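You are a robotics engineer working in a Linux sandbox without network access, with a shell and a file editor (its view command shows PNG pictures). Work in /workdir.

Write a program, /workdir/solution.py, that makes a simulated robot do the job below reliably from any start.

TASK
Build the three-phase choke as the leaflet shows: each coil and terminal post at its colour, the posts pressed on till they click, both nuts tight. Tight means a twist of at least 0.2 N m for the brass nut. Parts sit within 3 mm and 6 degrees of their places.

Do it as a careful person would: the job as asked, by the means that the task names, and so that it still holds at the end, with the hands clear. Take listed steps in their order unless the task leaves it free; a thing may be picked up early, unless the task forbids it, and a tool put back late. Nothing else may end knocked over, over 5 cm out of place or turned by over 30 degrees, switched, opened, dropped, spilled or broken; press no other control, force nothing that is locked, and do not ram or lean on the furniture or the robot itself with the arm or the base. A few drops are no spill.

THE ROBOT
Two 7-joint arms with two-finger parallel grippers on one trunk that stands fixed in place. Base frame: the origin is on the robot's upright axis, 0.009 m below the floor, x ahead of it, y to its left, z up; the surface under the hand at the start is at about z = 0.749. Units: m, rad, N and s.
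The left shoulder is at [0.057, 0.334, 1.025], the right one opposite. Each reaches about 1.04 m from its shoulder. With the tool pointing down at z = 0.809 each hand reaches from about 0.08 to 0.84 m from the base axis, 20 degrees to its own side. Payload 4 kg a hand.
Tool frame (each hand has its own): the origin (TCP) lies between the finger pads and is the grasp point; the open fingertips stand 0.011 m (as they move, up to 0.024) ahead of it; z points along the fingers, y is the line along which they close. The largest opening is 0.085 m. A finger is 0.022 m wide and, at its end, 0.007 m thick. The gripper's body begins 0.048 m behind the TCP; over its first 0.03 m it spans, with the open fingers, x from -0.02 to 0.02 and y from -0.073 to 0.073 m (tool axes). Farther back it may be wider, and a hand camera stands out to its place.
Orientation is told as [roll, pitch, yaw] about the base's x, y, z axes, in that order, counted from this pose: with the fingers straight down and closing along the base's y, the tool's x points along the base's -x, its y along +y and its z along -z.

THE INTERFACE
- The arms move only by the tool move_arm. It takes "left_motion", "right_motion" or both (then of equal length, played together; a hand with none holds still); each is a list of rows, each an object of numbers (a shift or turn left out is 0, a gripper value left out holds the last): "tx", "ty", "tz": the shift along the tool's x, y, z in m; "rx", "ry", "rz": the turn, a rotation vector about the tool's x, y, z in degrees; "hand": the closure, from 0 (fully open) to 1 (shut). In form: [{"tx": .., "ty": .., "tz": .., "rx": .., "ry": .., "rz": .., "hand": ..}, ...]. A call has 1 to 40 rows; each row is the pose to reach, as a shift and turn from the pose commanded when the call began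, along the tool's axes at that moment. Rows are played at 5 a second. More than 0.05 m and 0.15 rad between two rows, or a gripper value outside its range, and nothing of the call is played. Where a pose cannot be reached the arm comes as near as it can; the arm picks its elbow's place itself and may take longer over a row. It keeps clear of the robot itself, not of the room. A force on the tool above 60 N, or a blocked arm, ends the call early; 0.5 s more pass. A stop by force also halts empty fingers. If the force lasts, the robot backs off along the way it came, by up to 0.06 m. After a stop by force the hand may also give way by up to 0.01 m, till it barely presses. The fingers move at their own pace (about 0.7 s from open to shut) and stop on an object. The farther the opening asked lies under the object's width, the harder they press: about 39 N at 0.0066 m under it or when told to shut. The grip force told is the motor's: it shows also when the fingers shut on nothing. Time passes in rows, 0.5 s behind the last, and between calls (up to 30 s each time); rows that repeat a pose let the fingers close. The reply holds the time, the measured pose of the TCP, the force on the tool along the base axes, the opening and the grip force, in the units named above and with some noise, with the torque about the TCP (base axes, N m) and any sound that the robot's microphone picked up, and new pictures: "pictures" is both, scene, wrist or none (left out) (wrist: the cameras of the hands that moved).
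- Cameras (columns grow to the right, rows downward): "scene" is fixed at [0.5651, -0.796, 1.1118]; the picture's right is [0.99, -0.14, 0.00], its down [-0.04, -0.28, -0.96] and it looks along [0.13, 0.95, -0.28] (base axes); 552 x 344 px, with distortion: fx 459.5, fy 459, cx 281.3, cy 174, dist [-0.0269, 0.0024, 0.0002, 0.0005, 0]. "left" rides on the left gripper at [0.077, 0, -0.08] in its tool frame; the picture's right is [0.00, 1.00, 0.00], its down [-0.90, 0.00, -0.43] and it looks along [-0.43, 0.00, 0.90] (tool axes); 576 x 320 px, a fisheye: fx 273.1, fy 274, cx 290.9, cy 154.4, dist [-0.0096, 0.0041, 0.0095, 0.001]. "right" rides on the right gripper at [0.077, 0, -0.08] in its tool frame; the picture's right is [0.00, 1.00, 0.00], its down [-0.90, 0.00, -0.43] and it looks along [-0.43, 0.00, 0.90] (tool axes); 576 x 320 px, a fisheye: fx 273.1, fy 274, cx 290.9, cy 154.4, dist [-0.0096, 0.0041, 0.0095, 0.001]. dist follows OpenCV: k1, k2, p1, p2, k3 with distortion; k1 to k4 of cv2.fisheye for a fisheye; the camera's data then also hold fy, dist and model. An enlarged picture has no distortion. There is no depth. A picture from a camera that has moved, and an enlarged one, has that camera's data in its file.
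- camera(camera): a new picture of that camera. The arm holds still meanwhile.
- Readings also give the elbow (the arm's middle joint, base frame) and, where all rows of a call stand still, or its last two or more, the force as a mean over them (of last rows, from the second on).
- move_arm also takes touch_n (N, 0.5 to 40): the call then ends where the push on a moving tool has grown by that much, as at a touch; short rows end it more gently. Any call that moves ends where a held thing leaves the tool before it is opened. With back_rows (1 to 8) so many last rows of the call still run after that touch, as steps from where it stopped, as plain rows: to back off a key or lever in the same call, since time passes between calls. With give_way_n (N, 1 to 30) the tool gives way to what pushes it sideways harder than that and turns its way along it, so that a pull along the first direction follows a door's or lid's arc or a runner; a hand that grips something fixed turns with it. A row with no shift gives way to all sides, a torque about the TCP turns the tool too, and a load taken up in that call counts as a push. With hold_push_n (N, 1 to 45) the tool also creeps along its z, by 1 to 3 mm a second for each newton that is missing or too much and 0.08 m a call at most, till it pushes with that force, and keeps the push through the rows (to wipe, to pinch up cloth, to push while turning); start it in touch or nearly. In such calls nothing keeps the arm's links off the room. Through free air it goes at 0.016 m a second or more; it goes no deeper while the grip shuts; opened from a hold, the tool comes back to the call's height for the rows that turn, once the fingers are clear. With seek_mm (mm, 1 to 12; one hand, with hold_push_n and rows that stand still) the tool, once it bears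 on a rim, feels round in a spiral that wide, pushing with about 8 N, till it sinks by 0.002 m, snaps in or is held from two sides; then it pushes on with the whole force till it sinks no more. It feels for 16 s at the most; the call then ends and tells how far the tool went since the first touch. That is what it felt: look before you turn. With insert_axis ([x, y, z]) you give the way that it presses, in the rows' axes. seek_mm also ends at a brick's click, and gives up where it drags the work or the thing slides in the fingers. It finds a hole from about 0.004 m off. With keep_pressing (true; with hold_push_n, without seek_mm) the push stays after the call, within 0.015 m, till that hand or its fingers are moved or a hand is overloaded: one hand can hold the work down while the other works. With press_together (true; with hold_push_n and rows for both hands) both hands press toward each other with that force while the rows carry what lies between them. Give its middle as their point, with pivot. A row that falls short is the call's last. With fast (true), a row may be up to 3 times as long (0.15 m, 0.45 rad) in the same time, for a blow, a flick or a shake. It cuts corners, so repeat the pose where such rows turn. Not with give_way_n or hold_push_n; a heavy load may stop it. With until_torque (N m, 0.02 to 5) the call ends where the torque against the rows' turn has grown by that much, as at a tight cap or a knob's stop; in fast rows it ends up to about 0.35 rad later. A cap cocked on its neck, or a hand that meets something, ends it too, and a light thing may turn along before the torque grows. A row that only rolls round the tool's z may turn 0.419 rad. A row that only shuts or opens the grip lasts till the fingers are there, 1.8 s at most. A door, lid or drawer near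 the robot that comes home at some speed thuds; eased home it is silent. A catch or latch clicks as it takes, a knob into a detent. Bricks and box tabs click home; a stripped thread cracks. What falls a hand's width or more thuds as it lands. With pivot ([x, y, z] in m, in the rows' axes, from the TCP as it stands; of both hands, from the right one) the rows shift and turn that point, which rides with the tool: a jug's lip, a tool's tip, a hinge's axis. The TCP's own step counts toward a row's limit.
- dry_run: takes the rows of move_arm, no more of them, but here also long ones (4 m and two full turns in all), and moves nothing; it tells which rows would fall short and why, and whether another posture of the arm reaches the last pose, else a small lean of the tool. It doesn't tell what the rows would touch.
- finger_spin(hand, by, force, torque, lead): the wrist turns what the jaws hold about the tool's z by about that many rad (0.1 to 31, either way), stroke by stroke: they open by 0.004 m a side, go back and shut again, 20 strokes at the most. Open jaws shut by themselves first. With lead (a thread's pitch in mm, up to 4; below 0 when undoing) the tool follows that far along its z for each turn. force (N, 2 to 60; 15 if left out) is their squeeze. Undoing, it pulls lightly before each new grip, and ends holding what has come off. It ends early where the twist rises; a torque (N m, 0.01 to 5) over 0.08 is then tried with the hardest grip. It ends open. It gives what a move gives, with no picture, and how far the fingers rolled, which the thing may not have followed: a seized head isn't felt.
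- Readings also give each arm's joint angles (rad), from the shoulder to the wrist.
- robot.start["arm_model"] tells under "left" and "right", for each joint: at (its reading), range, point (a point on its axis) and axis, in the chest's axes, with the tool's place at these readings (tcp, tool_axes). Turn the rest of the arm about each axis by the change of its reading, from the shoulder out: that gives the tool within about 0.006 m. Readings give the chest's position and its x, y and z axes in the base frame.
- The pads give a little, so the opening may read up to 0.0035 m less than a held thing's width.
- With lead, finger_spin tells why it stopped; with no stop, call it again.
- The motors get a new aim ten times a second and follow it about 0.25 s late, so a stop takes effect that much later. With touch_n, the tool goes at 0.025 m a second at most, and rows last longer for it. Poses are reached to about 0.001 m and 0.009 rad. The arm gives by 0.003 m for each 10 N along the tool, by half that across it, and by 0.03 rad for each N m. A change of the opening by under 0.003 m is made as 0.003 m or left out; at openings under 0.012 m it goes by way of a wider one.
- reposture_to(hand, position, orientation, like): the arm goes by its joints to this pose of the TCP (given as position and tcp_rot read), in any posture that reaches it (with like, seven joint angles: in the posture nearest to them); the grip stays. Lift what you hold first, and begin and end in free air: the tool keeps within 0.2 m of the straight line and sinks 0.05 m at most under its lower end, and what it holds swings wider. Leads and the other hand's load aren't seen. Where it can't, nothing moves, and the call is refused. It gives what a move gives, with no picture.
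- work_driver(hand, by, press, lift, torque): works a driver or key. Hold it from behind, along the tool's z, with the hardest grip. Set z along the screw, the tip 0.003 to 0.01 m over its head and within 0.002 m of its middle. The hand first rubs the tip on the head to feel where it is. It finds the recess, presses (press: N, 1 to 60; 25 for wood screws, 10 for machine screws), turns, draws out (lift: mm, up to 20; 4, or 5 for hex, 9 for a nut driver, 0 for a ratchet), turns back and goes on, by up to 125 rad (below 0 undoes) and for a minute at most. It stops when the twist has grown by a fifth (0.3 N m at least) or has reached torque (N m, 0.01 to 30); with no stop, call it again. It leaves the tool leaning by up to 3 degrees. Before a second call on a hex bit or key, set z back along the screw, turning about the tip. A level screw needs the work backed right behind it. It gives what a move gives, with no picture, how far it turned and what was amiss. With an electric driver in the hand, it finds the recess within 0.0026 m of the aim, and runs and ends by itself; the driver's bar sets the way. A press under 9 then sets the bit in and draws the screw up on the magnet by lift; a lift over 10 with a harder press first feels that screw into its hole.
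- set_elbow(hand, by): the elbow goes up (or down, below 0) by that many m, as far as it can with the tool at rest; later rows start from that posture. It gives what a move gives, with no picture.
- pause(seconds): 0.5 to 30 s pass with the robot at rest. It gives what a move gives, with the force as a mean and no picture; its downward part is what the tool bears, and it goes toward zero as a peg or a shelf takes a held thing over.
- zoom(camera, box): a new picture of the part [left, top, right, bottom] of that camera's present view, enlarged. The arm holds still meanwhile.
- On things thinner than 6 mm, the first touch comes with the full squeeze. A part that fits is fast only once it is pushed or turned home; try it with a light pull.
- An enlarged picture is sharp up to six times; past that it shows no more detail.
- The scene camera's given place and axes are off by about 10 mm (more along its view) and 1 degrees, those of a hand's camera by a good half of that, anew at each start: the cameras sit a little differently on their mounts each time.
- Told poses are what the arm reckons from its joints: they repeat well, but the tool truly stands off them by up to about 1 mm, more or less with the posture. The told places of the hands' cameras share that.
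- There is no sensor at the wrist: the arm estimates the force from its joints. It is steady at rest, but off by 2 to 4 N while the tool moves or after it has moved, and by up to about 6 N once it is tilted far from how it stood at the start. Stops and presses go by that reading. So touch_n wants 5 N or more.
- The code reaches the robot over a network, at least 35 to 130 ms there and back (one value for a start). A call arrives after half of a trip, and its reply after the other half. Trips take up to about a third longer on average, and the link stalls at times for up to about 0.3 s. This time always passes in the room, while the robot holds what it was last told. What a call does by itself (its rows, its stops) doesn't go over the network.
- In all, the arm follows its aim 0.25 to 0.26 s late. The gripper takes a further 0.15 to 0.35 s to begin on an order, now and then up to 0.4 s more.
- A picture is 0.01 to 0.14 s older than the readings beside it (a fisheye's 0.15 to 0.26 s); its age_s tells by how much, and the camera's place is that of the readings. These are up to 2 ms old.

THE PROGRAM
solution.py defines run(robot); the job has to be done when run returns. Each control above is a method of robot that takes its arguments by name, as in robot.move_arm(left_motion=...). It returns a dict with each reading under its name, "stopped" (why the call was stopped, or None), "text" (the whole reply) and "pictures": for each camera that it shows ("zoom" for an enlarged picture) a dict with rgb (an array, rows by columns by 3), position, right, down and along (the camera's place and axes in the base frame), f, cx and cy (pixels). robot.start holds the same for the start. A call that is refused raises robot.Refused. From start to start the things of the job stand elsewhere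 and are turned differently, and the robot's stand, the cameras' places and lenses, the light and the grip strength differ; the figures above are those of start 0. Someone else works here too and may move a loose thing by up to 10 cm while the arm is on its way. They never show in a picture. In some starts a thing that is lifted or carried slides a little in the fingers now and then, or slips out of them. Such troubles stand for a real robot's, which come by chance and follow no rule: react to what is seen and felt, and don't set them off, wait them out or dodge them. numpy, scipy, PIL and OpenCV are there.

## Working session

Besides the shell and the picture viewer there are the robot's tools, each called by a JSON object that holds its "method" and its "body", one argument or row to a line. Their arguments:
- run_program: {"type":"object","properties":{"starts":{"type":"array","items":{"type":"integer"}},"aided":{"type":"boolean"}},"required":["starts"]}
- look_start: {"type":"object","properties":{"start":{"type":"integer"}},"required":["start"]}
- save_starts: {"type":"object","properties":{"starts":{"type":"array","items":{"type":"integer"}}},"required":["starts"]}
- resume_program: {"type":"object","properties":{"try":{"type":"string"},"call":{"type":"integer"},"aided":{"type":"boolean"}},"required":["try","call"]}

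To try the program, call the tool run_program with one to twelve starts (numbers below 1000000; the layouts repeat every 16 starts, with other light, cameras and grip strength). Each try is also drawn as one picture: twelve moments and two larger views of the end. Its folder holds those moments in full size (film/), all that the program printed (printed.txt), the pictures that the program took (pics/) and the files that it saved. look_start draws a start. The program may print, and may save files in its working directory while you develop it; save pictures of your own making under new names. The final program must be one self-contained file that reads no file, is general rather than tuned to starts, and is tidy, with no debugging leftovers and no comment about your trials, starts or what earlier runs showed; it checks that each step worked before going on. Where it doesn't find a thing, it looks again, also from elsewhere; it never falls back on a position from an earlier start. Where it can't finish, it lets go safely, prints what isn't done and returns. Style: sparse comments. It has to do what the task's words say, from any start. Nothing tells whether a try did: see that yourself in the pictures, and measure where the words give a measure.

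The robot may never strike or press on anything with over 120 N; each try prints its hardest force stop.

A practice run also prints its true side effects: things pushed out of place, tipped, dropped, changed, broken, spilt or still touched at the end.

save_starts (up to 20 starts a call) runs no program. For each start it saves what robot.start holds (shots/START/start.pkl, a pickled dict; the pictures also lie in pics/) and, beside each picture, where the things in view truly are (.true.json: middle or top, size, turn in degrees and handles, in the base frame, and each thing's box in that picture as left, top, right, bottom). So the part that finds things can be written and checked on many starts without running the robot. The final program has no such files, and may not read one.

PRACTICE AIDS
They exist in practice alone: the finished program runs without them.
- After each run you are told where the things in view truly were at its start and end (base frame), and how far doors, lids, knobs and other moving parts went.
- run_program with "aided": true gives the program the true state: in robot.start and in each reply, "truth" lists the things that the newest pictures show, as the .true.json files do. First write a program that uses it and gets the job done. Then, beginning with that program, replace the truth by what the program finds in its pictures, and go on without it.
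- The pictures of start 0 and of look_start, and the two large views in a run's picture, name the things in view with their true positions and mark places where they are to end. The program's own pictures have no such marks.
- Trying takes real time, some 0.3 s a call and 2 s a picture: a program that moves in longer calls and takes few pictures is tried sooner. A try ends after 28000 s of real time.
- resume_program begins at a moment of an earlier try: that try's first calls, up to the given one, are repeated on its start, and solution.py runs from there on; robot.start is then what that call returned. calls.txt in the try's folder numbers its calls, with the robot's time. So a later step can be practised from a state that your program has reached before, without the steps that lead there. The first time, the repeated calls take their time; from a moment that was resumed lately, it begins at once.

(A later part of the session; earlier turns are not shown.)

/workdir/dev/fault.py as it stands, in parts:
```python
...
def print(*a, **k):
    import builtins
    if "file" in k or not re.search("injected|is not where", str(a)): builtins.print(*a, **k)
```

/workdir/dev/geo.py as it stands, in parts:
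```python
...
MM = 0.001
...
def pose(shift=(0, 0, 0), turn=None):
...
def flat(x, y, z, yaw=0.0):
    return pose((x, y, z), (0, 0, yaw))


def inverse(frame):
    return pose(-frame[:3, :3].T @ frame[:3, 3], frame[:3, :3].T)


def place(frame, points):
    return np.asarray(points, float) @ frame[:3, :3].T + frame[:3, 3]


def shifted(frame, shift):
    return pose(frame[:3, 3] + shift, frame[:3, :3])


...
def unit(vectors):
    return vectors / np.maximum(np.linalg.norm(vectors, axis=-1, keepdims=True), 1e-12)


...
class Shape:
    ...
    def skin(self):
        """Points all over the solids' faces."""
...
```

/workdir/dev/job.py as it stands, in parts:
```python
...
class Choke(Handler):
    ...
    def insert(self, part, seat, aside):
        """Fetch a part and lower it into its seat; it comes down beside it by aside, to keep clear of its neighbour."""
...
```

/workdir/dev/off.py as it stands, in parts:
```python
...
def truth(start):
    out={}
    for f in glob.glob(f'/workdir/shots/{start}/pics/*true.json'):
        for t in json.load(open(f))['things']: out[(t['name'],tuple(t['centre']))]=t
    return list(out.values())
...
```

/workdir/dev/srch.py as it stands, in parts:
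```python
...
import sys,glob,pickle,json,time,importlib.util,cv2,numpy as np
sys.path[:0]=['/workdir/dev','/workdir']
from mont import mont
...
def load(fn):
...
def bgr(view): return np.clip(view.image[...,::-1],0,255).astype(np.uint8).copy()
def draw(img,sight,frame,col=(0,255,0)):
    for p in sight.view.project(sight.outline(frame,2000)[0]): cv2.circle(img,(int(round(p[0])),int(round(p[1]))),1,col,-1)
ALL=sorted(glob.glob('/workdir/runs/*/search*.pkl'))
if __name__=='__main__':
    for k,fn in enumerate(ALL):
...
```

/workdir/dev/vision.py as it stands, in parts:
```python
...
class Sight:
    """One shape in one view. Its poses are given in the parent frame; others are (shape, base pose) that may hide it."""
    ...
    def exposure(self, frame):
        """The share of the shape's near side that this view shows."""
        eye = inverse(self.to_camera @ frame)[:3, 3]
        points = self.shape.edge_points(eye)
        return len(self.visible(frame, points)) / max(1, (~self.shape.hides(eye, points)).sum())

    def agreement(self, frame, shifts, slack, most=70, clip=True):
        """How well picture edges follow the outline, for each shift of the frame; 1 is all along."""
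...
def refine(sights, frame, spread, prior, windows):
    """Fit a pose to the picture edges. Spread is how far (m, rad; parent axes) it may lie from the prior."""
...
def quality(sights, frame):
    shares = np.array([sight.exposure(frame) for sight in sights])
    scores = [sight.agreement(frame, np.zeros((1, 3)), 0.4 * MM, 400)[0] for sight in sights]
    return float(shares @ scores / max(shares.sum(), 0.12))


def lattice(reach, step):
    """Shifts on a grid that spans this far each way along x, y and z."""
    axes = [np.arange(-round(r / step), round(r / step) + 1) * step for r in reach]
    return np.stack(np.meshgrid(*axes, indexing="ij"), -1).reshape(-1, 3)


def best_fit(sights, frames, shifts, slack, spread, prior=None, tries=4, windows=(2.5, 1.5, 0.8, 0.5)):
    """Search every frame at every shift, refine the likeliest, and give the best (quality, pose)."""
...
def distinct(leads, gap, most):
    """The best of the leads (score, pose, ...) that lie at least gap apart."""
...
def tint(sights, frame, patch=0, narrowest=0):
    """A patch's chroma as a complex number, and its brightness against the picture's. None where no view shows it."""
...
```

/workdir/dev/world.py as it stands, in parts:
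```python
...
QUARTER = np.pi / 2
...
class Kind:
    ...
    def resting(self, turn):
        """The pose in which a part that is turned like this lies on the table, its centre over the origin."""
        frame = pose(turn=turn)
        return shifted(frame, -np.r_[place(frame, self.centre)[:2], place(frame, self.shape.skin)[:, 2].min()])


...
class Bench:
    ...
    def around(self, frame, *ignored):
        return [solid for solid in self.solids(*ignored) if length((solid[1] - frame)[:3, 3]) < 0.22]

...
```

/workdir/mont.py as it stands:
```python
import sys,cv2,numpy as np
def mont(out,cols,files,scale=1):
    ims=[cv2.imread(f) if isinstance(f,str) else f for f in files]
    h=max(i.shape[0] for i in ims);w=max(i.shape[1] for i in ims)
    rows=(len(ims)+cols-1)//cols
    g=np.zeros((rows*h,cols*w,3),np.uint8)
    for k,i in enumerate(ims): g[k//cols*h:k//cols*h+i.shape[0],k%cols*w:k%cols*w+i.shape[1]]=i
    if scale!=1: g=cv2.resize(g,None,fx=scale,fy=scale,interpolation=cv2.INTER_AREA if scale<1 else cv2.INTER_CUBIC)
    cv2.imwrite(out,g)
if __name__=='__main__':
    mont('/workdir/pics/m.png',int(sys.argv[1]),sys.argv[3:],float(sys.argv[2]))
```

View /workdir/pics/m.png

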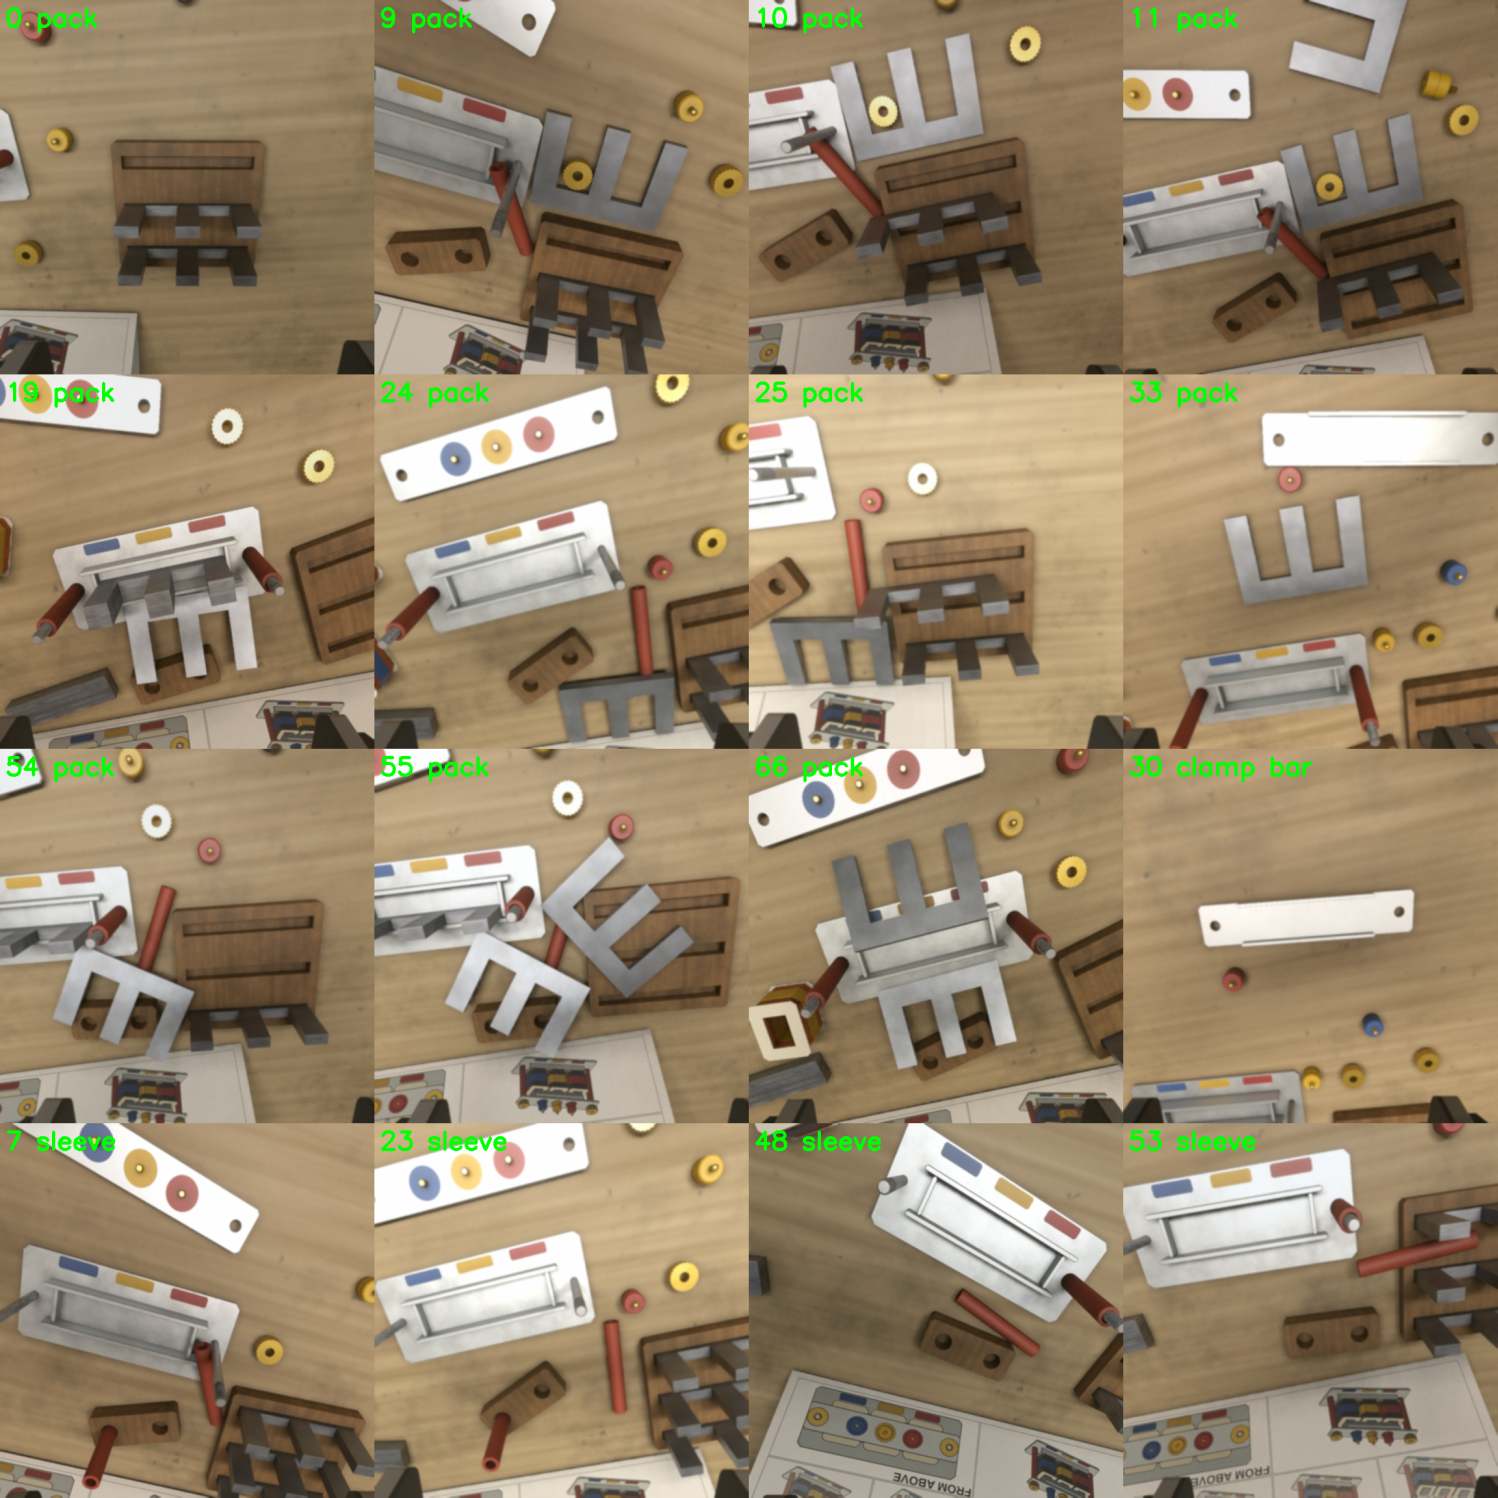

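```bash
cd /workdir && cat > /tmp/g1.py <<'E'
import sys; sys.path.insert(0,'/workdir/dev')
from srch import *
def tumbles(kind,step=0.3):
    ups=[]
    for polar in np.linspace(0,np.pi,2*round(QUARTER/step)+1):
        for az in np.linspace(0,2*np.pi,1 if kind.round else max(1,4*round(QUARTER*np.sin(polar)/step)),endpoint=False):
            way=kind.resting(Rotation.from_euler('zy',(az,polar)).as_matrix())
            if all((way@s)[2,:3]@o[2,:3]<.99 for o in ups for s in kind.symmetries): ups.append(way)
    return ups
def inside(shape,P,grow):
    h=np.zeros(len(P),bool)
    for lo,hi in shape.boxes: h|=((P>lo-grow)&(P<hi+grow)).all(1)
    for x,lo,hi,r in shape.drums: h|=(np.hypot(P[:,0]-x,P[:,1])<r+grow)&(P[:,2]>lo-grow)&(P[:,2]<hi+grow)
    return h
def overlap(b,kind,frame,ignored,grow):
    P=place(frame,kind.shape.skin[::len(kind.shape.skin)//60+1]); h=P[:,2]<b.table-.004
    for s,f in b.around(frame,*ignored): h|=inside(s,place(inverse(f),P),grow)
    return h.mean()
def scan2(view,shape,rests,middle,reach,slack):
    sight,leads=Sight(view,shape),[]
    tile=.15; shifts=lattice((tile/2,tile/2,0),1.4*slack)
    for centre in np.array([(i,j,0) for i in(-1,1) for j in(-1,1)])*tile/2+middle:
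        for rest in rests:
            frame=shifted(rest,centre); sc=sight.agreement(frame,shifts,slack,60,clip=False)
            for _ in range(2):
                k=sc.argmax()
                if sc[k]<.35: break
                leads.append((sc[k],shifted(frame,shifts[k]))); sc[np.linalg.norm(shifts-shifts[k],axis=1)<.012]=0
    return leads
def strays(b,part,views):
    kind=part.kind; ign=[part]; t=time.time()
    radius=np.linalg.norm(kind.shape.skin-kind.centre,axis=1).max(); slack=float(np.clip(radius/14,.0015,.004))
    count=int(np.pi*radius/slack)
    rests=[flat(0,0,0,2*np.pi*k/count)@w for w in tumbles(kind) for k in range(count)]
    leads=[(s,pose(place(f,kind.centre)),f,v) for v in views for s,f in scan2(v,kind.shape,rests,np.r_[part.centre()[:2],b.table+.01],None,slack)]
    t1=time.time(); leads.sort(key=lambda l:-l[0]); leads=[l for l in leads[:1500] if overlap(b,kind,l[2],ign,0)<.35]
    out=[]
    for rank,(s,c,f,v) in enumerate(distinct(leads,.008,40)):
        sights=[Sight(w,kind.shape,None,b.around(f,*ign)) for w in views]
        sp=(.02,.02,.02,.2,.2,.2)
        f=refine([Sight(v,kind.shape)],f,sp,None,(slack/MM+2,slack/MM+1,3,2.5,1.5))
        ray=unit(v.camera[:3,3]-c[:3,3])
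        q,f=best_fit(sights,[f],np.arange(-.04,.1,.002)[:,None]*ray,.002,sp,None,2,(3,2.5,2,1.5,1))
        qs=[quality([x],refine([x],f,(.003,)*3+(.01,)*3,None,(2,1.5,.8,.5))) for x in sights]; ex=[x.exposure(f) for x in sights]
        out.append((np.dot(qs,ex)/max(sum(ex),.6)-.15*(1-max(ex)),pose(place(f,kind.centre)),f,rank,s,overlap(b,kind,f,ign,0),tint(sights,f)))
    return distinct(out,.012,3),len(rests),t1-t,time.time()-t1
if __name__=='__main__':
  for k in map(int,sys.argv[1:]):
    b,p,v=load(ALL[k]); r,n,t1,t2=strays(b,p,v); im=bgr(v[0]); cv2.putText(im,f'{k} {p}',(8,40),0,1.3,(0,255,0),3)
    print(k,p,n,f'{t1:.0f}+{t2:.0f}s',*(f'| {q:.2f} r{rank} s{s:.2f} ov{ov:.2f} z{(c[2,3]-b.table)*1e3:.0f}'+(f' c{abs(ti[0]):.2f}' if ti else '') for q,c,f,rank,s,ov,ti in r),flush=True)
    for (q,c,f,*_),col in zip(r[1::-1],((255,0,255),(0,255,0))): draw(im,Sight(v[0],p.kind.shape),f,col)
    cv2.imwrite(f'/tmp/c{k}.png',im)
E
export OMP_NUM_THREADS=1 OPENBLAS_NUM_THREADS=1
(python3 /tmp/g1.py 9 11 19 24 25 7 23 20 12 > /tmp/a.txt 2>&1 &  python3 /tmp/g1.py 33 54 55 66 48 53 8 34 36 14 3 > /tmp/b.txt 2>&1; wait); cat /tmp/a.txt /tmp/b.txt
python3 mont.py 5 0.55 $(for k in 9 11 19 24 25 33 54 55 66 7 23 48 53 8 20 34 12 36 14 3; do echo /tmp/c$k.png; done)
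```

```text
9 pack 3808 22+7s | 0.59 r0 s0.82 ov0.00 z13 c0.04 | 0.50 r18 s0.70 ov0.63 z44 | 0.37 r8 s0.73 ov0.31 z46
11 pack 3808 22+7s | 0.84 r25 s0.68 ov0.43 z3 c0.03 | 0.81 r4 s0.77 ov0.22 z58 c0.30 | 0.62 r33 s0.67 ov0.52 z-6
19 pack 3808 24+9s | 0.85 r7 s0.71 ov0.09 z20 c0.04 | 0.66 r18 s0.69 ov1.00 z-90 | 0.62 r22 s0.68 ov1.00 z-58
24 pack 3808 21+7s | 0.81 r27 s0.71 ov0.00 z13 c0.03 | 0.50 r15 s0.72 ov0.00 z147 | 0.48 r31 s0.70 ov1.00 z-91 c0.11
25 pack 3808 22+7s | 0.87 r0 s0.78 ov0.04 z60 c0.29 | 0.76 r3 s0.72 ov0.00 z11 c0.04 | 0.42 r10 s0.71 ov0.89 z-37
7 sleeve 258 2+6s | 0.68 r32 s0.69 ov0.35 z9 c0.11 | 0.62 r13 s0.74 ov0.00 z22 c0.60 | 0.49 r27 s0.70 ov0.42 z9 c0.35
23 sleeve 258 2+6s | 0.69 r25 s0.72 ov0.00 z31 c0.04 | 0.64 r11 s0.80 ov0.00 z7 c0.56 | 0.61 r28 s0.72 ov0.00 z46 c0.04
20 yellow coil 1505 19+11s | 0.66 r4 s0.70 ov0.00 z25 c0.64 | 0.52 r17 s0.68 ov0.00 z40 c0.50 | 0.42 r23 s0.66 ov0.04 z45 c0.41
12 yoke 1715 8+7s | 0.93 r0 s0.82 ov0.00 z14 c0.12 | 0.83 r36 s0.68 ov0.02 z12 c0.12 | 0.72 r9 s0.75 ov0.32 z6 c0.05
33 pack 3808 21+7s | 0.84 r0 s0.92 ov0.20 z1 c0.02 | 0.52 r26 s0.70 ov0.37 z9 | 0.41 r21 s0.71 ov0.43 z12 c0.08
54 pack 3808 22+7s | 0.81 r3 s0.81 ov0.02 z27 c0.01 | 0.74 r38 s0.69 ov1.00 z-168 | 0.59 r6 s0.78 ov0.59 z-1
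55 pack 3808 24+8s | 0.82 r2 s0.83 ov0.02 z25 c0.02 | 0.80 r5 s0.81 ov0.24 z23 c0.02 | 0.73 r7 s0.75 ov0.65 z-26 c0.12
66 pack 3808 22+8s | 0.85 r4 s0.81 ov0.02 z15 c0.03 | 0.83 r3 s0.82 ov0.06 z19 c0.02 | 0.70 r14 s0.76 ov0.94 z-54
48 sleeve 258 1+4s | 0.84 r18 s0.75 ov0.00 z6 c0.51 | 0.82 r6 s0.85 ov0.57 z53 c0.52 | 0.57 r9 s0.84 ov0.00 z127 c0.14
53 sleeve 258 1+4s | 0.67 r35 s0.71 ov0.00 z36 c0.59 | 0.53 r26 s0.72 ov0.00 z36 c0.02 | 0.47 r29 s0.71 ov0.00 z49 c0.11
8 sleeve 258 1+5s | 0.96 r0 s0.92 ov0.00 z49 c0.61 | 0.73 r34 s0.74 ov0.07 z12 c0.07 | 0.69 r15 s0.80 ov0.00 z21 c0.50
34 red coil 1505 19+10s | 0.77 r1 s0.80 ov0.07 z24 c0.54 | 0.55 r38 s0.62 ov0.04 z32 c0.32 | 0.43 r5 s0.73 ov0.00 z36 c0.25
36 yoke 1715 8+8s | 0.95 r22 s0.71 ov0.00 z8 c0.12 | 0.69 r5 s0.75 ov0.36 z13 c0.42 | 0.69 r15 s0.73 ov0.62 z-4 c0.17
14 clamp bar 10452 82+11s | 0.92 r5 s0.87 ov0.00 z9 c0.49 | 0.58 r33 s0.78 ov0.24 z6 c0.18 | 0.56 r6 s0.86 ov0.48 z4
3 red post 396 9+6s | 0.79 r1 s0.88 ov0.00 z8 c0.60 | 0.61 r0 s0.90 ov0.78 z-4 c0.60 | 0.47 r8 s0.63 ov0.00 z92 c0.35
```

View /workdir/pics/m.png

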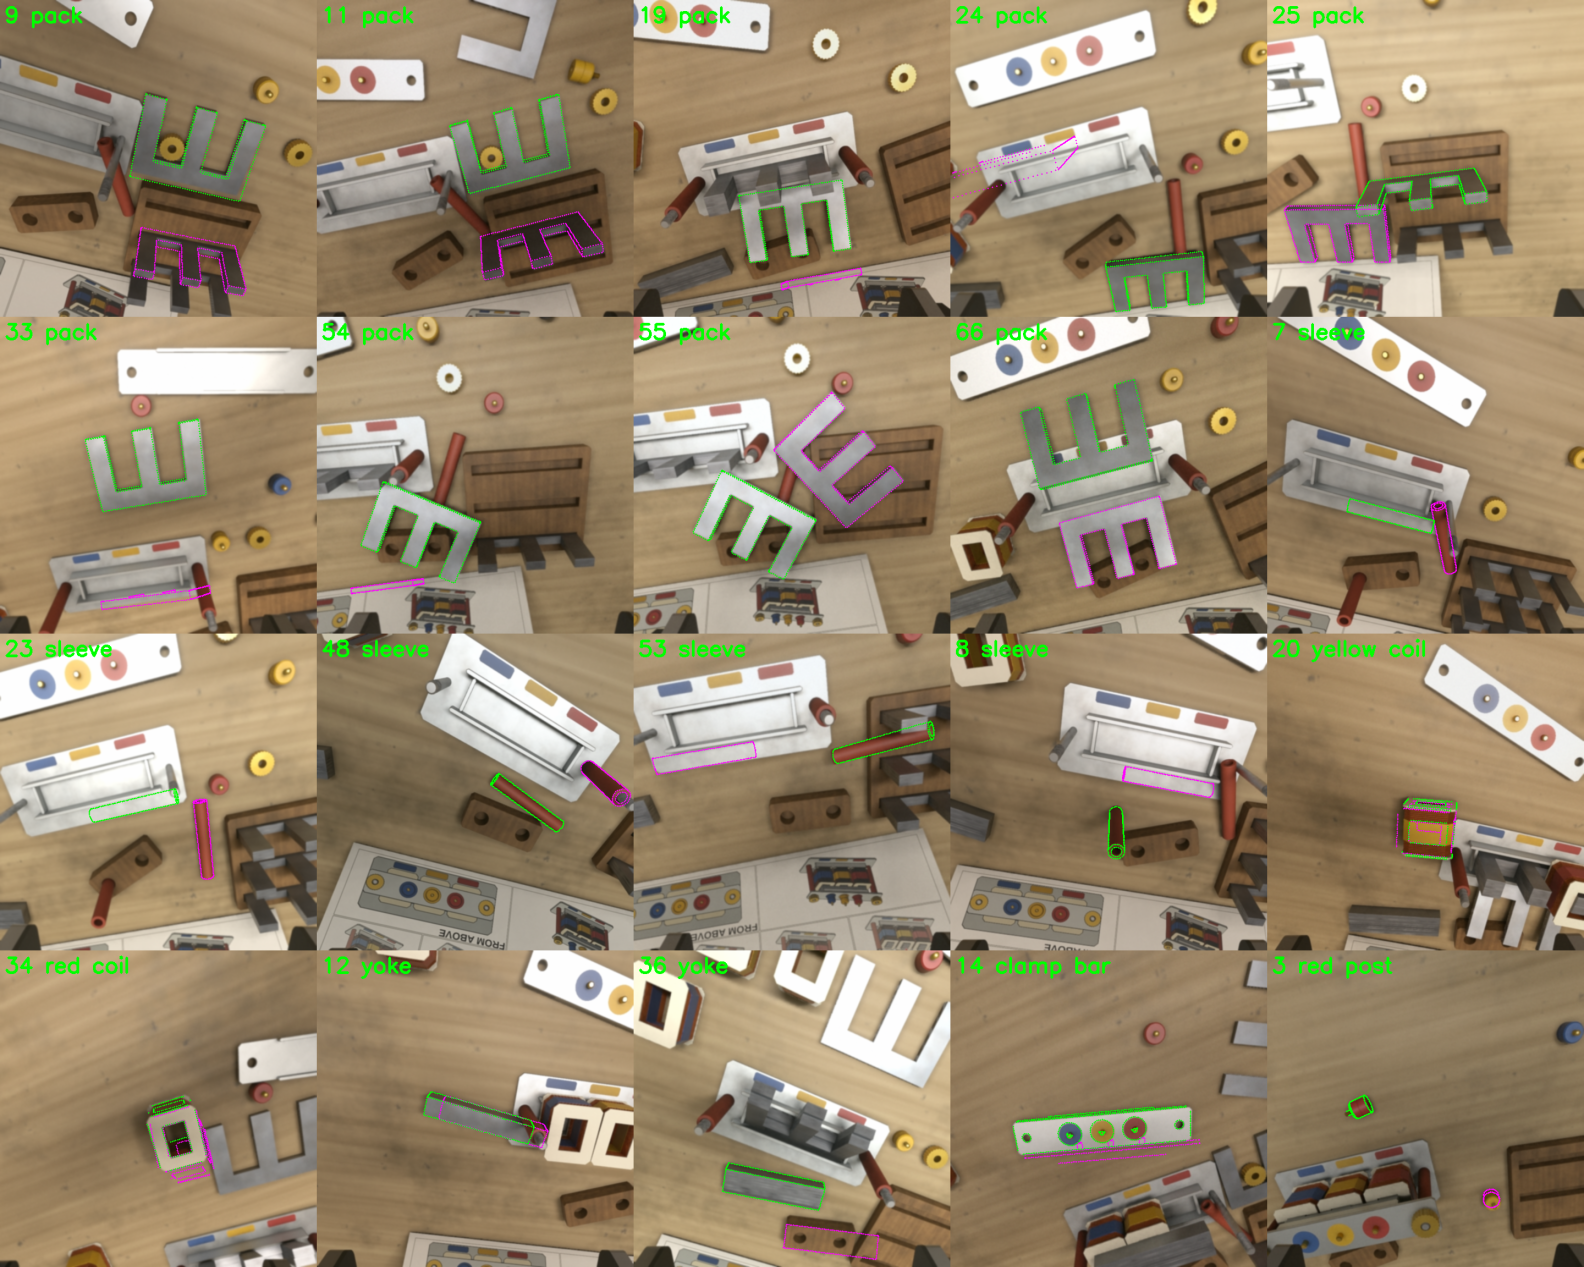

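```bash
cd /workdir && for s in 15 12 11; do echo "== $s"; grep -nE -B4 -A1 "arm stopped: out of reach" runs/015_start$s/log.txt | cut -c1-230 | head -24; done; grep -E "FAULT|search|plan |MISHAP|set down" runs/015_start11/log.txt | grep -v injected | cut -c1-160 | sed -n 14,50p
```

```text
== 15
347-[592 1581s]     move_arm None {'right hand out of reach, approached as far as the arm can': 'row 7 (row 7: joint 7 at its end (1 is at the shoulder); short by 0.006 m and 0.035 rad)'}
348-[592 1581s] FAULT red post [537.1  70.  814. ] [ -3  15 102]
349-[594 1583s] MISHAP the right arm stopped: the held thing left the tool (injected) [537.2  70.  814. ] [ -1  15 103]
350-[599 1592s]     move_arm None {'right hand out of reach, approached as far as the arm can': 'row 4 (row 4: joint 6, 7 at its end (1 is at the shoulder); short by 0.006 m and 0.14 rad)'}
351:[599 1592s] MISHAP the right arm stopped: out of reach None
352-[604 1597s]     move_arm None {'right hand out of reach, approached as far as the arm can': 'row 3 (row 3: joint 6, 7 at its end (1 is at the shoulder); short by 0.003 m and 0.052 rad)'}
353:[604 1597s] MISHAP the right arm stopped: out of reach None
354-[612 1631s]   search red post red post 0.74 [519.6  60.6 758.1] [ 2023   372 -2023];
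--
406-[688 1776s]   lookout [  0. -18.   0.] 1.0
407-[689 1777s] FAULT blue post [564.5 272.2 771.9] [  0   0 522]
408-[691 1780s] MISHAP the right arm stopped: the held thing left the tool (injected) [564.5 272.2 772. ] [  0   0 522]
409-[696 1791s]     move_arm None {'right hand out of reach, approached as far as the arm can': 'row 13 (row 13: the arm would meet the other arm; short by 0.018 m and 0.105 rad)'}
410:[696 1791s] MISHAP the right arm stopped: out of reach None
411-[701 1800s]     move_arm None {'right hand out of reach, approached as far as the arm can': 'row 13 (row 13: the arm would meet the other arm; short by 0.019 m and 0.105 rad)'}
412:[701 1800s] MISHAP the right arm stopped: out of reach None
413-[709 1832s]     move_arm None {'right hand out of reach, approached as far as the arm can': 'row 13 (row 13: the arm would meet the other arm; short by 0.018 m and 0.105 rad)'}
414:[709 1832s] MISHAP the right arm stopped: out of reach None
415-[714 1841s]     move_arm None {'right hand out of reach, approached as far as the arm can': 'row 13 (row 13: the arm would meet the other arm; short by 0.018 m and 0.105 rad)'}
416:[714 1841s] MISHAP the right arm stopped: out of reach None
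417-[719 1850s]     move_arm None {'right hand out of reach, approached as far as the arm can': 'row 13 (row 13: the arm would meet the other arm; short by 0.019 m and 0.105 rad)'}
418:[719 1850s] MISHAP the right arm stopped: out of reach None
419-[724 1860s]     move_arm None {'right hand out of reach, approached as far as the arm can': 'row 13 (row 13: the arm would meet the other arm; short by 0.019 m and 0.105 rad)'}
420:[724 1860s] MISHAP the right arm stopped: out of reach None
== 12
66-[157 407s] FAULT pack [694.8 203.1 824.1] [    3     0 -1470]
67-[159 410s] MISHAP the left arm stopped: the held thing left the tool (injected) [694.7 203.3 824.2] [    3     0 -1470]
68-[165 418s]   search pack pack 0.57 [696.  201.9 755.4] [  11    9 1694];
69-[179 456s]     move_arm None {'right hand out of reach, approached as far as the arm can': 'row 9 (row 9: joint 1 at its end (1 is at the shoulder); short by 0.015 m and 0.017 rad)'}
70:[179 456s] MISHAP the right arm stopped: out of reach None
71-[181 458s]     move_arm None {'right hand out of reach, approached as far as the arm can': 'row 2 (row 2: joint 1 at its end (1 is at the shoulder); short by 0.005 m and 0.017 rad)'}
72:[181 458s] MISHAP the right arm stopped: out of reach None
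73-[183 460s]     move_arm None {'right hand out of reach, approached as far as the arm can': 'row 2 (row 2: joint 1 at its end (1 is at the shoulder); short by 0.005 m and 0.0 rad)'}
74:[183 460s] MISHAP the right arm stopped: out of reach None
75-[185 462s]     move_arm None {'right hand out of reach, approached as far as the arm can': 'row 2 (row 2: joint 1 at its end (1 is at the shoulder); short by 0.005 m and 0.017 rad)'}
76:[185 462s] MISHAP the right arm stopped: out of reach None
77-[187 465s]     move_arm None {'right hand out of reach, approached as far as the arm can': 'row 2 (row 2: joint 1 at its end (1 is at the shoulder); short by 0.005 m and 0.017 rad)'}
78:[187 465s] MISHAP the right arm stopped: out of reach None
79-[189 467s]     move_arm None {'right hand out of reach, approached as far as the arm can': 'row 2 (row 2: joint 1 at its end (1 is at the shoulder); short by 0.005 m and 0.017 rad)'}
80:[189 467s] MISHAP the right arm stopped: out of reach None
81-[191 469s]     move_arm None {'right hand out of reach, approached as far as the arm can': 'row 2 (row 2: joint 1 at its end (1 is at the shoulder); short by 0.005 m and 0.017 rad)'}
82:[191 469s] MISHAP the right arm stopped: out of reach None
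83-[191 469s] FAULT unmended fit the pack could not fit the pack
--
89-[202 500s]     move_arm None {'heard': 'thud'}
90-[203 502s] MISHAP the left arm stopped: the held thing left the tool (injected) [621.5 141.8 993.7] [   -6     1 -1690]
91-[209 510s]   search pack pack 0.57 [556.  185.9 753.2] [1156 1287 1288];
92-[223 547s]     move_arm None {'right hand out of reach, approached as far as the arm can': 'row 9 (row 9: joint 1 at its end (1 is at the shoulder); short by 0.015 m and 0.017 rad)'}
93:[223 547s] MISHAP the right arm stopped: out of reach None
== 11
[240 512s] plan blue coil direct right 1.12 (h-1.41 l0.10) (h-1.55 l0.10)
[248 527s] FAULT blue coil [ 635.2 -157.3  765.6] [   -2     1 -1430]
[260 542s]   set down [-5.2  6.6 21.8] [28 -5 13] [-0.9  1.1 -2.3]
[262 545s] plan blue coil direct right 0.41 (h-1.43 l0.00) (h-1.55 l0.00)
[264 547s] plan blue coil direct right 0.41 (h-1.43 l0.00) (h-1.55 l0.00)
[289 587s] plan yoke direct right 0.41 (h-1.54 l0.00) (h-1.55 l0.00)
[313 626s] plan clamp bar direct right 0.44 (h-1.18 l0.00) (h-1.56 l0.00)
[337 664s] plan nut direct left 0.1 (h-0.00 l0.00) (h-0.24 l0.00)
[349 692s] FAULT nut [551.8 142.9 801.9] [ -1  -3 -96]
[357 705s]   search nut nut 0.82 [600.1 152.1 747.2] [    0 -3141     0];
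[357 705s] plan nut relay2 [497.5  75.7 744.6] [-1209 -1209 -1209] right 2.81 (h-0.26 l0.79) (h-1.57 l0.78)
[374 749s]   set down [-1.1  1.1 -0.2] [ 4  5 -2] [-0.5  0.7  1.7]
[376 753s] plan nut relay1 [517.5  83.6 731.9] [   0    0 1066] left 2.38 (h1.57 l0.77) (h1.07 l0.80)
[393 790s]   set down [ 0.2  0.  -0.4] [-1 -5 -2] [-3.5 -0.7  1.5]
[395 793s] plan nut direct left 0.0 (h-0.24 l0.00) (h-0.24 l0.00)
[442 1031s] plan nut relay1 [520.2 -85.3 731.8] [   0    0 -508] left 0.57 (h1.05 l0.00) (h-0.51 l0.00)
[457 1059s]   set down [ 0.1  0.3 -0.2] [-7 -4 -1] [-0.5  1.2  2.4]
[459 1062s] plan nut direct right 0.1 (h0.28 l0.00) (h0.02 l0.00)
[501 1282s] plan red post direct left 0.18 (h-0.00 l0.00) (h0.80 l0.00)
[504 1296s] plan red post direct left 0.08 (h-0.00 l0.00) (h0.80 l0.00)
[515 1314s] FAULT red post [581.4  93.7 867.8] [ -2  -3 398]
[523 1326s]   search red post yellow post 0.84 [691.4 160.4 731.3] [0 0 0]; red post 0.79 [540.   43.3 741.6] [ 1058  1299 -1058];
[523 1326s] plan red post relay1 [528.6  45.4 741.6] [ 1760   729 -1760] right 2.67 (h-1.37 l0.38) (h-2.36 l0.38)
[536 1362s]   set down [ 0.2  0.4 -0.3] [ 2 -1  0] [-2.1  1.8  3. ]
[538 1365s] plan red post relay1 [518.   34.8 731.6] [   0    0 1326] left 1.93 (h0.79 l0.77) (h1.33 l0.80)
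[557 1404s]   set down [-0.1  0.1 -0.5] [-1  5 -6] [ 0.3 -0.3  2.2]
[559 1408s] plan red post direct left 0.08 (h-0.24 l0.00) (h0.80 l0.00)
[585 1448s] plan yellow post direct left 0.54 (h1.05 l0.20) (h1.32 l0.20)
[587 1453s] MISHAP the yellow post is not where it was None
[593 1464s]   search yellow post yellow post 0.86 [691.6 160.4 731.1] [0 0 0];
[593 1464s] plan yellow post direct left 0.39 (h1.57 l0.00) (h1.06 l0.00)
[601 1481s] FAULT yellow post [691.9 160.8 750.5] [   2    1 1571]
[609 1494s]   search yellow post yellow post 0.80 [686.9 159.2 730.9] [0 0 0]; blue post 0.47 [834.9  45.6 742.1] [-961 1348  961];
[609 1494s] plan yellow post direct left 0.39 (h1.57 l0.00) (h1.06 l0.00)
[635 1538s] plan blue post direct right 0.48 (h0.52 l0.20) (h-1.03 l0.20)
[646 1569s] FAULT blue post [563.4 139.4 796.8] [  6  54 -79]
[654 1582s]   search blue post
```

```bash
cd /workdir && python3 -c "
import pickle
s=pickle.load(open('shots/1/start.pkl','rb')); print(s['arm_model']['left']); print(s['arm_model']['right']['range'],s['arm_model']['right']['at'])"; python3 - <<'E'
import sys; sys.path.insert(0,'/workdir/dev')
from off import truth
for st in (1,11):
    print([(t['name'][:14],[round(c,2) for c in t['centre']]) for t in truth(st) if not any(k in t['name'] for k in('lamination','coil','nut','post','sleeve'))])
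E
```

```text
{'at': [-0.36024, 0.43633, -0.86656, 1.4488, 0.33336, 1.40726, 2.62881], 'range': [[-3.05433, 3.05433], [-2.19911, 2.19911], [-3.05433, 3.05433], [0.03491, 2.53073], [-3.05433, 3.05433], [-2.04204, 2.04204], [-3.05433, 3.05433]], 'point': [[0.06, 0.33, -0.1284], [0.0581, 0.335, 0.0], [0.1391, 0.3723, 0.1907], [0.2196, 0.3983, 0.3834], [0.3961, 0.2919, 0.3518], [0.4871, 0.2404, 0.3348], [0.4873, 0.2402, 0.1673]], 'axis': [[0.0, 0.0, -1.0], [-0.3525, 0.9358, 0.0], [0.3954, 0.1489, 0.9063], [0.4182, 0.8494, -0.322], [0.8598, -0.4845, -0.1612], [0.4911, 0.8711, 0.001], [0.0019, 0.0001, -1.0]], 'slides': [False, False, False, False, False, False, False], 'tcp': [0.4876, 0.2403, 0.0253], 'tool_axes': [[-1.0, 0.0006, -0.0019], [0.0006, 1.0, 0.0001], [0.0019, 0.0001, -1.0]]}
[[-3.05433, 3.05433], [-2.19911, 2.19911], [-3.05433, 3.05433], [0.03491, 2.53073], [-3.05433, 3.05433], [-2.04204, 2.04204], [-3.05433, 3.05433]] [-0.0939, 0.54227, -0.7552, 1.3165, 0.36547, 1.42175, 2.49949]
[('choke foot', [0.69, -0.03, 0.8]), ('yoke pack', [0.79, -0.23, 0.75]), ('clamp bar', [0.58, -0.01, 0.75])]
[('choke foot', [0.64, 0.0, 0.79]), ('yoke pack', [0.72, -0.23, 0.74]), ('clamp bar', [0.52, 0.01, 0.74])]
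```

View /workdir/runs/015_start11/film.png

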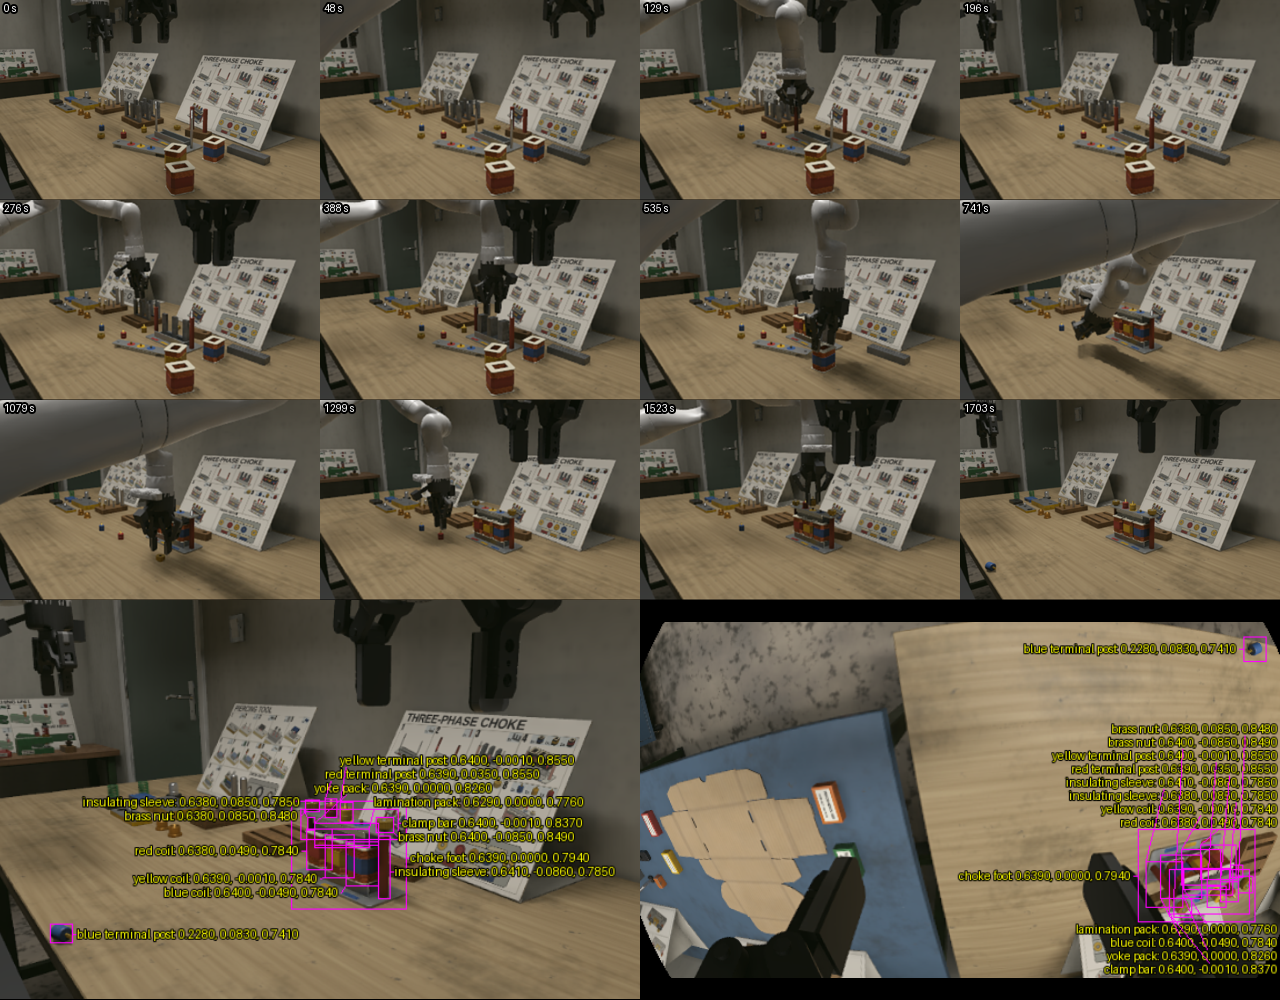

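```bash
cd /workdir && awk -F'[][ ]' '$2>=205 && $2<=375' runs/015_start15/log.txt | grep -vE "settle|lookout|injected" | cut -c1-170 | head -24; awk -F'[][ ]' '$2>=575 && $2<=690' runs/015_start15/log.txt | grep -E "plan|reach|set down" | cut -c1-200
```

```text
[206 516s]   sank 0.3 [0.2 0. ] [-0.7  0.4 -2.5]
[209 520s]   locate pack 0.82 0.93 moved [ 0.1 -0.5 -0.6] [-3  1  2] at [629.5 -18.6 753.5] [    0     2 -1622]
[209 520s] plan pack direct left 0.71 (h0.11 l0.10) (h-0.05 l0.10)
[211 524s]   locate pack 0.87 0.84 moved [-0.   0.2  0.5] [-1  1 -1] at [737.5 184.6 754.9] [   -1     1 -1462]
[218 535s]   grip 0.0201 [-0.4  1.8  1. ] off [ 0.3 -0.1 -0.1] [-4  0  2]
[220 542s] FAULT pack [644.8  -1.6 887.7] [    1    -1 -1609]
[228 552s]   search pack
[245 596s]   search pack pack 0.74 [628.6 -18.9 754.2] [   0   -1 1519];
[245 596s] plan pack direct right 1.22 (h-0.05 l0.00) (h-0.05 l0.00)
[247 616s]   locate pack 0.81 0.93 moved [ 0.2 -0.1 -1.1] [-2  0  1] at [628.5 -19.1 753.1] [   -1     2 -1621]
[254 626s]   grip 0.0201 [ 0.5 -1.2  0.3] off [-0.2 -0.  -0.2] [ 1 -6  2]
[257 631s]   in hand pack 0.92 moved [-0.02 -0.04  0.16] [1. 4. 1.] 
[258 631s]   locate foot 0.79 0.57 moved [ 0.4 -0.6 -0.9] [0 0 1] at [628.1 -19.1 748. ] [   -2     0 -1623]
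[260 634s]   in hand pack 0.89 moved [ 0.05 -0.02  0.04] [ 0.  1. -0.] 
[263 644s]   sank 0.1 [ 0.8 -0.2] [ 1.5 -0.1 -3. ]
[266 647s]   locate pack 0.91 0.83 moved [ 0.5 -0.2  0. ] [-1  0  1] at [618.6 -19.1 752.8] [   -3     3 -1622]
[266 647s] squeeze 0.0070488064354414905 right (h-0.05 l0.00)
[268 650s]   locate foot 0.78 0.56 moved [-0.1 -0.3 -0.1] [0 0 1] at [627.8 -19.  747.9] [   -2     0 -1623]
[272 657s]   squeezed 0.0201 [-0.6 -0.9  0.9] [-0.3 -0.3 -0.1] [ 3 -3  0]
[274 661s] squeeze 0.26932246079710986 right (h-1.62 l0.00)
[276 666s]   locate foot 0.78 0.41 moved [-1.  -0.3 -0.2] [-2  3 -1] at [627.5 -18.  747.7] [    0     5 -1623]
[280 674s]   squeezed 0.0201 [ 0.3 -0.4 -1. ] [-0.1 -0.  -0.3] [ 1 -3 -3]
[282 678s] MISHAP the packs do not line up None
[284 680s] squeeze 0.26993832492036535 right (h-1.62 l0.00)
[584 1563s] plan red post direct right 0.16 (h0.52 l0.10) (h-0.57 l0.10)
[592 1581s]     move_arm None {'right hand out of reach, approached as far as the arm can': 'row 7 (row 7: joint 7 at its end (1 is at the shoulder); short by 0.006 m and 0.035 rad)'}
[599 1592s]     move_arm None {'right hand out of reach, approached as far as the arm can': 'row 4 (row 4: joint 6, 7 at its end (1 is at the shoulder); short by 0.006 m and 0.14 rad)'}
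[599 1592s] MISHAP the right arm stopped: out of reach None
[604 1597s]     move_arm None {'right hand out of reach, approached as far as the arm can': 'row 3 (row 3: joint 6, 7 at its end (1 is at the shoulder); short by 0.003 m and 0.052 rad)'}
[604 1597s] MISHAP the right arm stopped: out of reach None
[612 1631s] plan red post relay1 [509.6  17.1 748.1] [   0    0 1259] left 2.25 (h0.36 l0.77) (h1.26 l0.80)
[627 1667s]   set down [ 0.1 -0.2  0.9] [-3  4 -2] [-0.6 -0.7  0.1]
[629 1671s] plan red post direct left 0.07 (h-0.31 l0.00) (h0.74 l0.00)
[655 1710s] plan yellow post direct right 0.24 (h0.52 l0.00) (h-1.10 l0.00)
[681 1761s] plan blue post direct right 0.53 (h0.52 l0.40) (h-1.10 l0.40)
```

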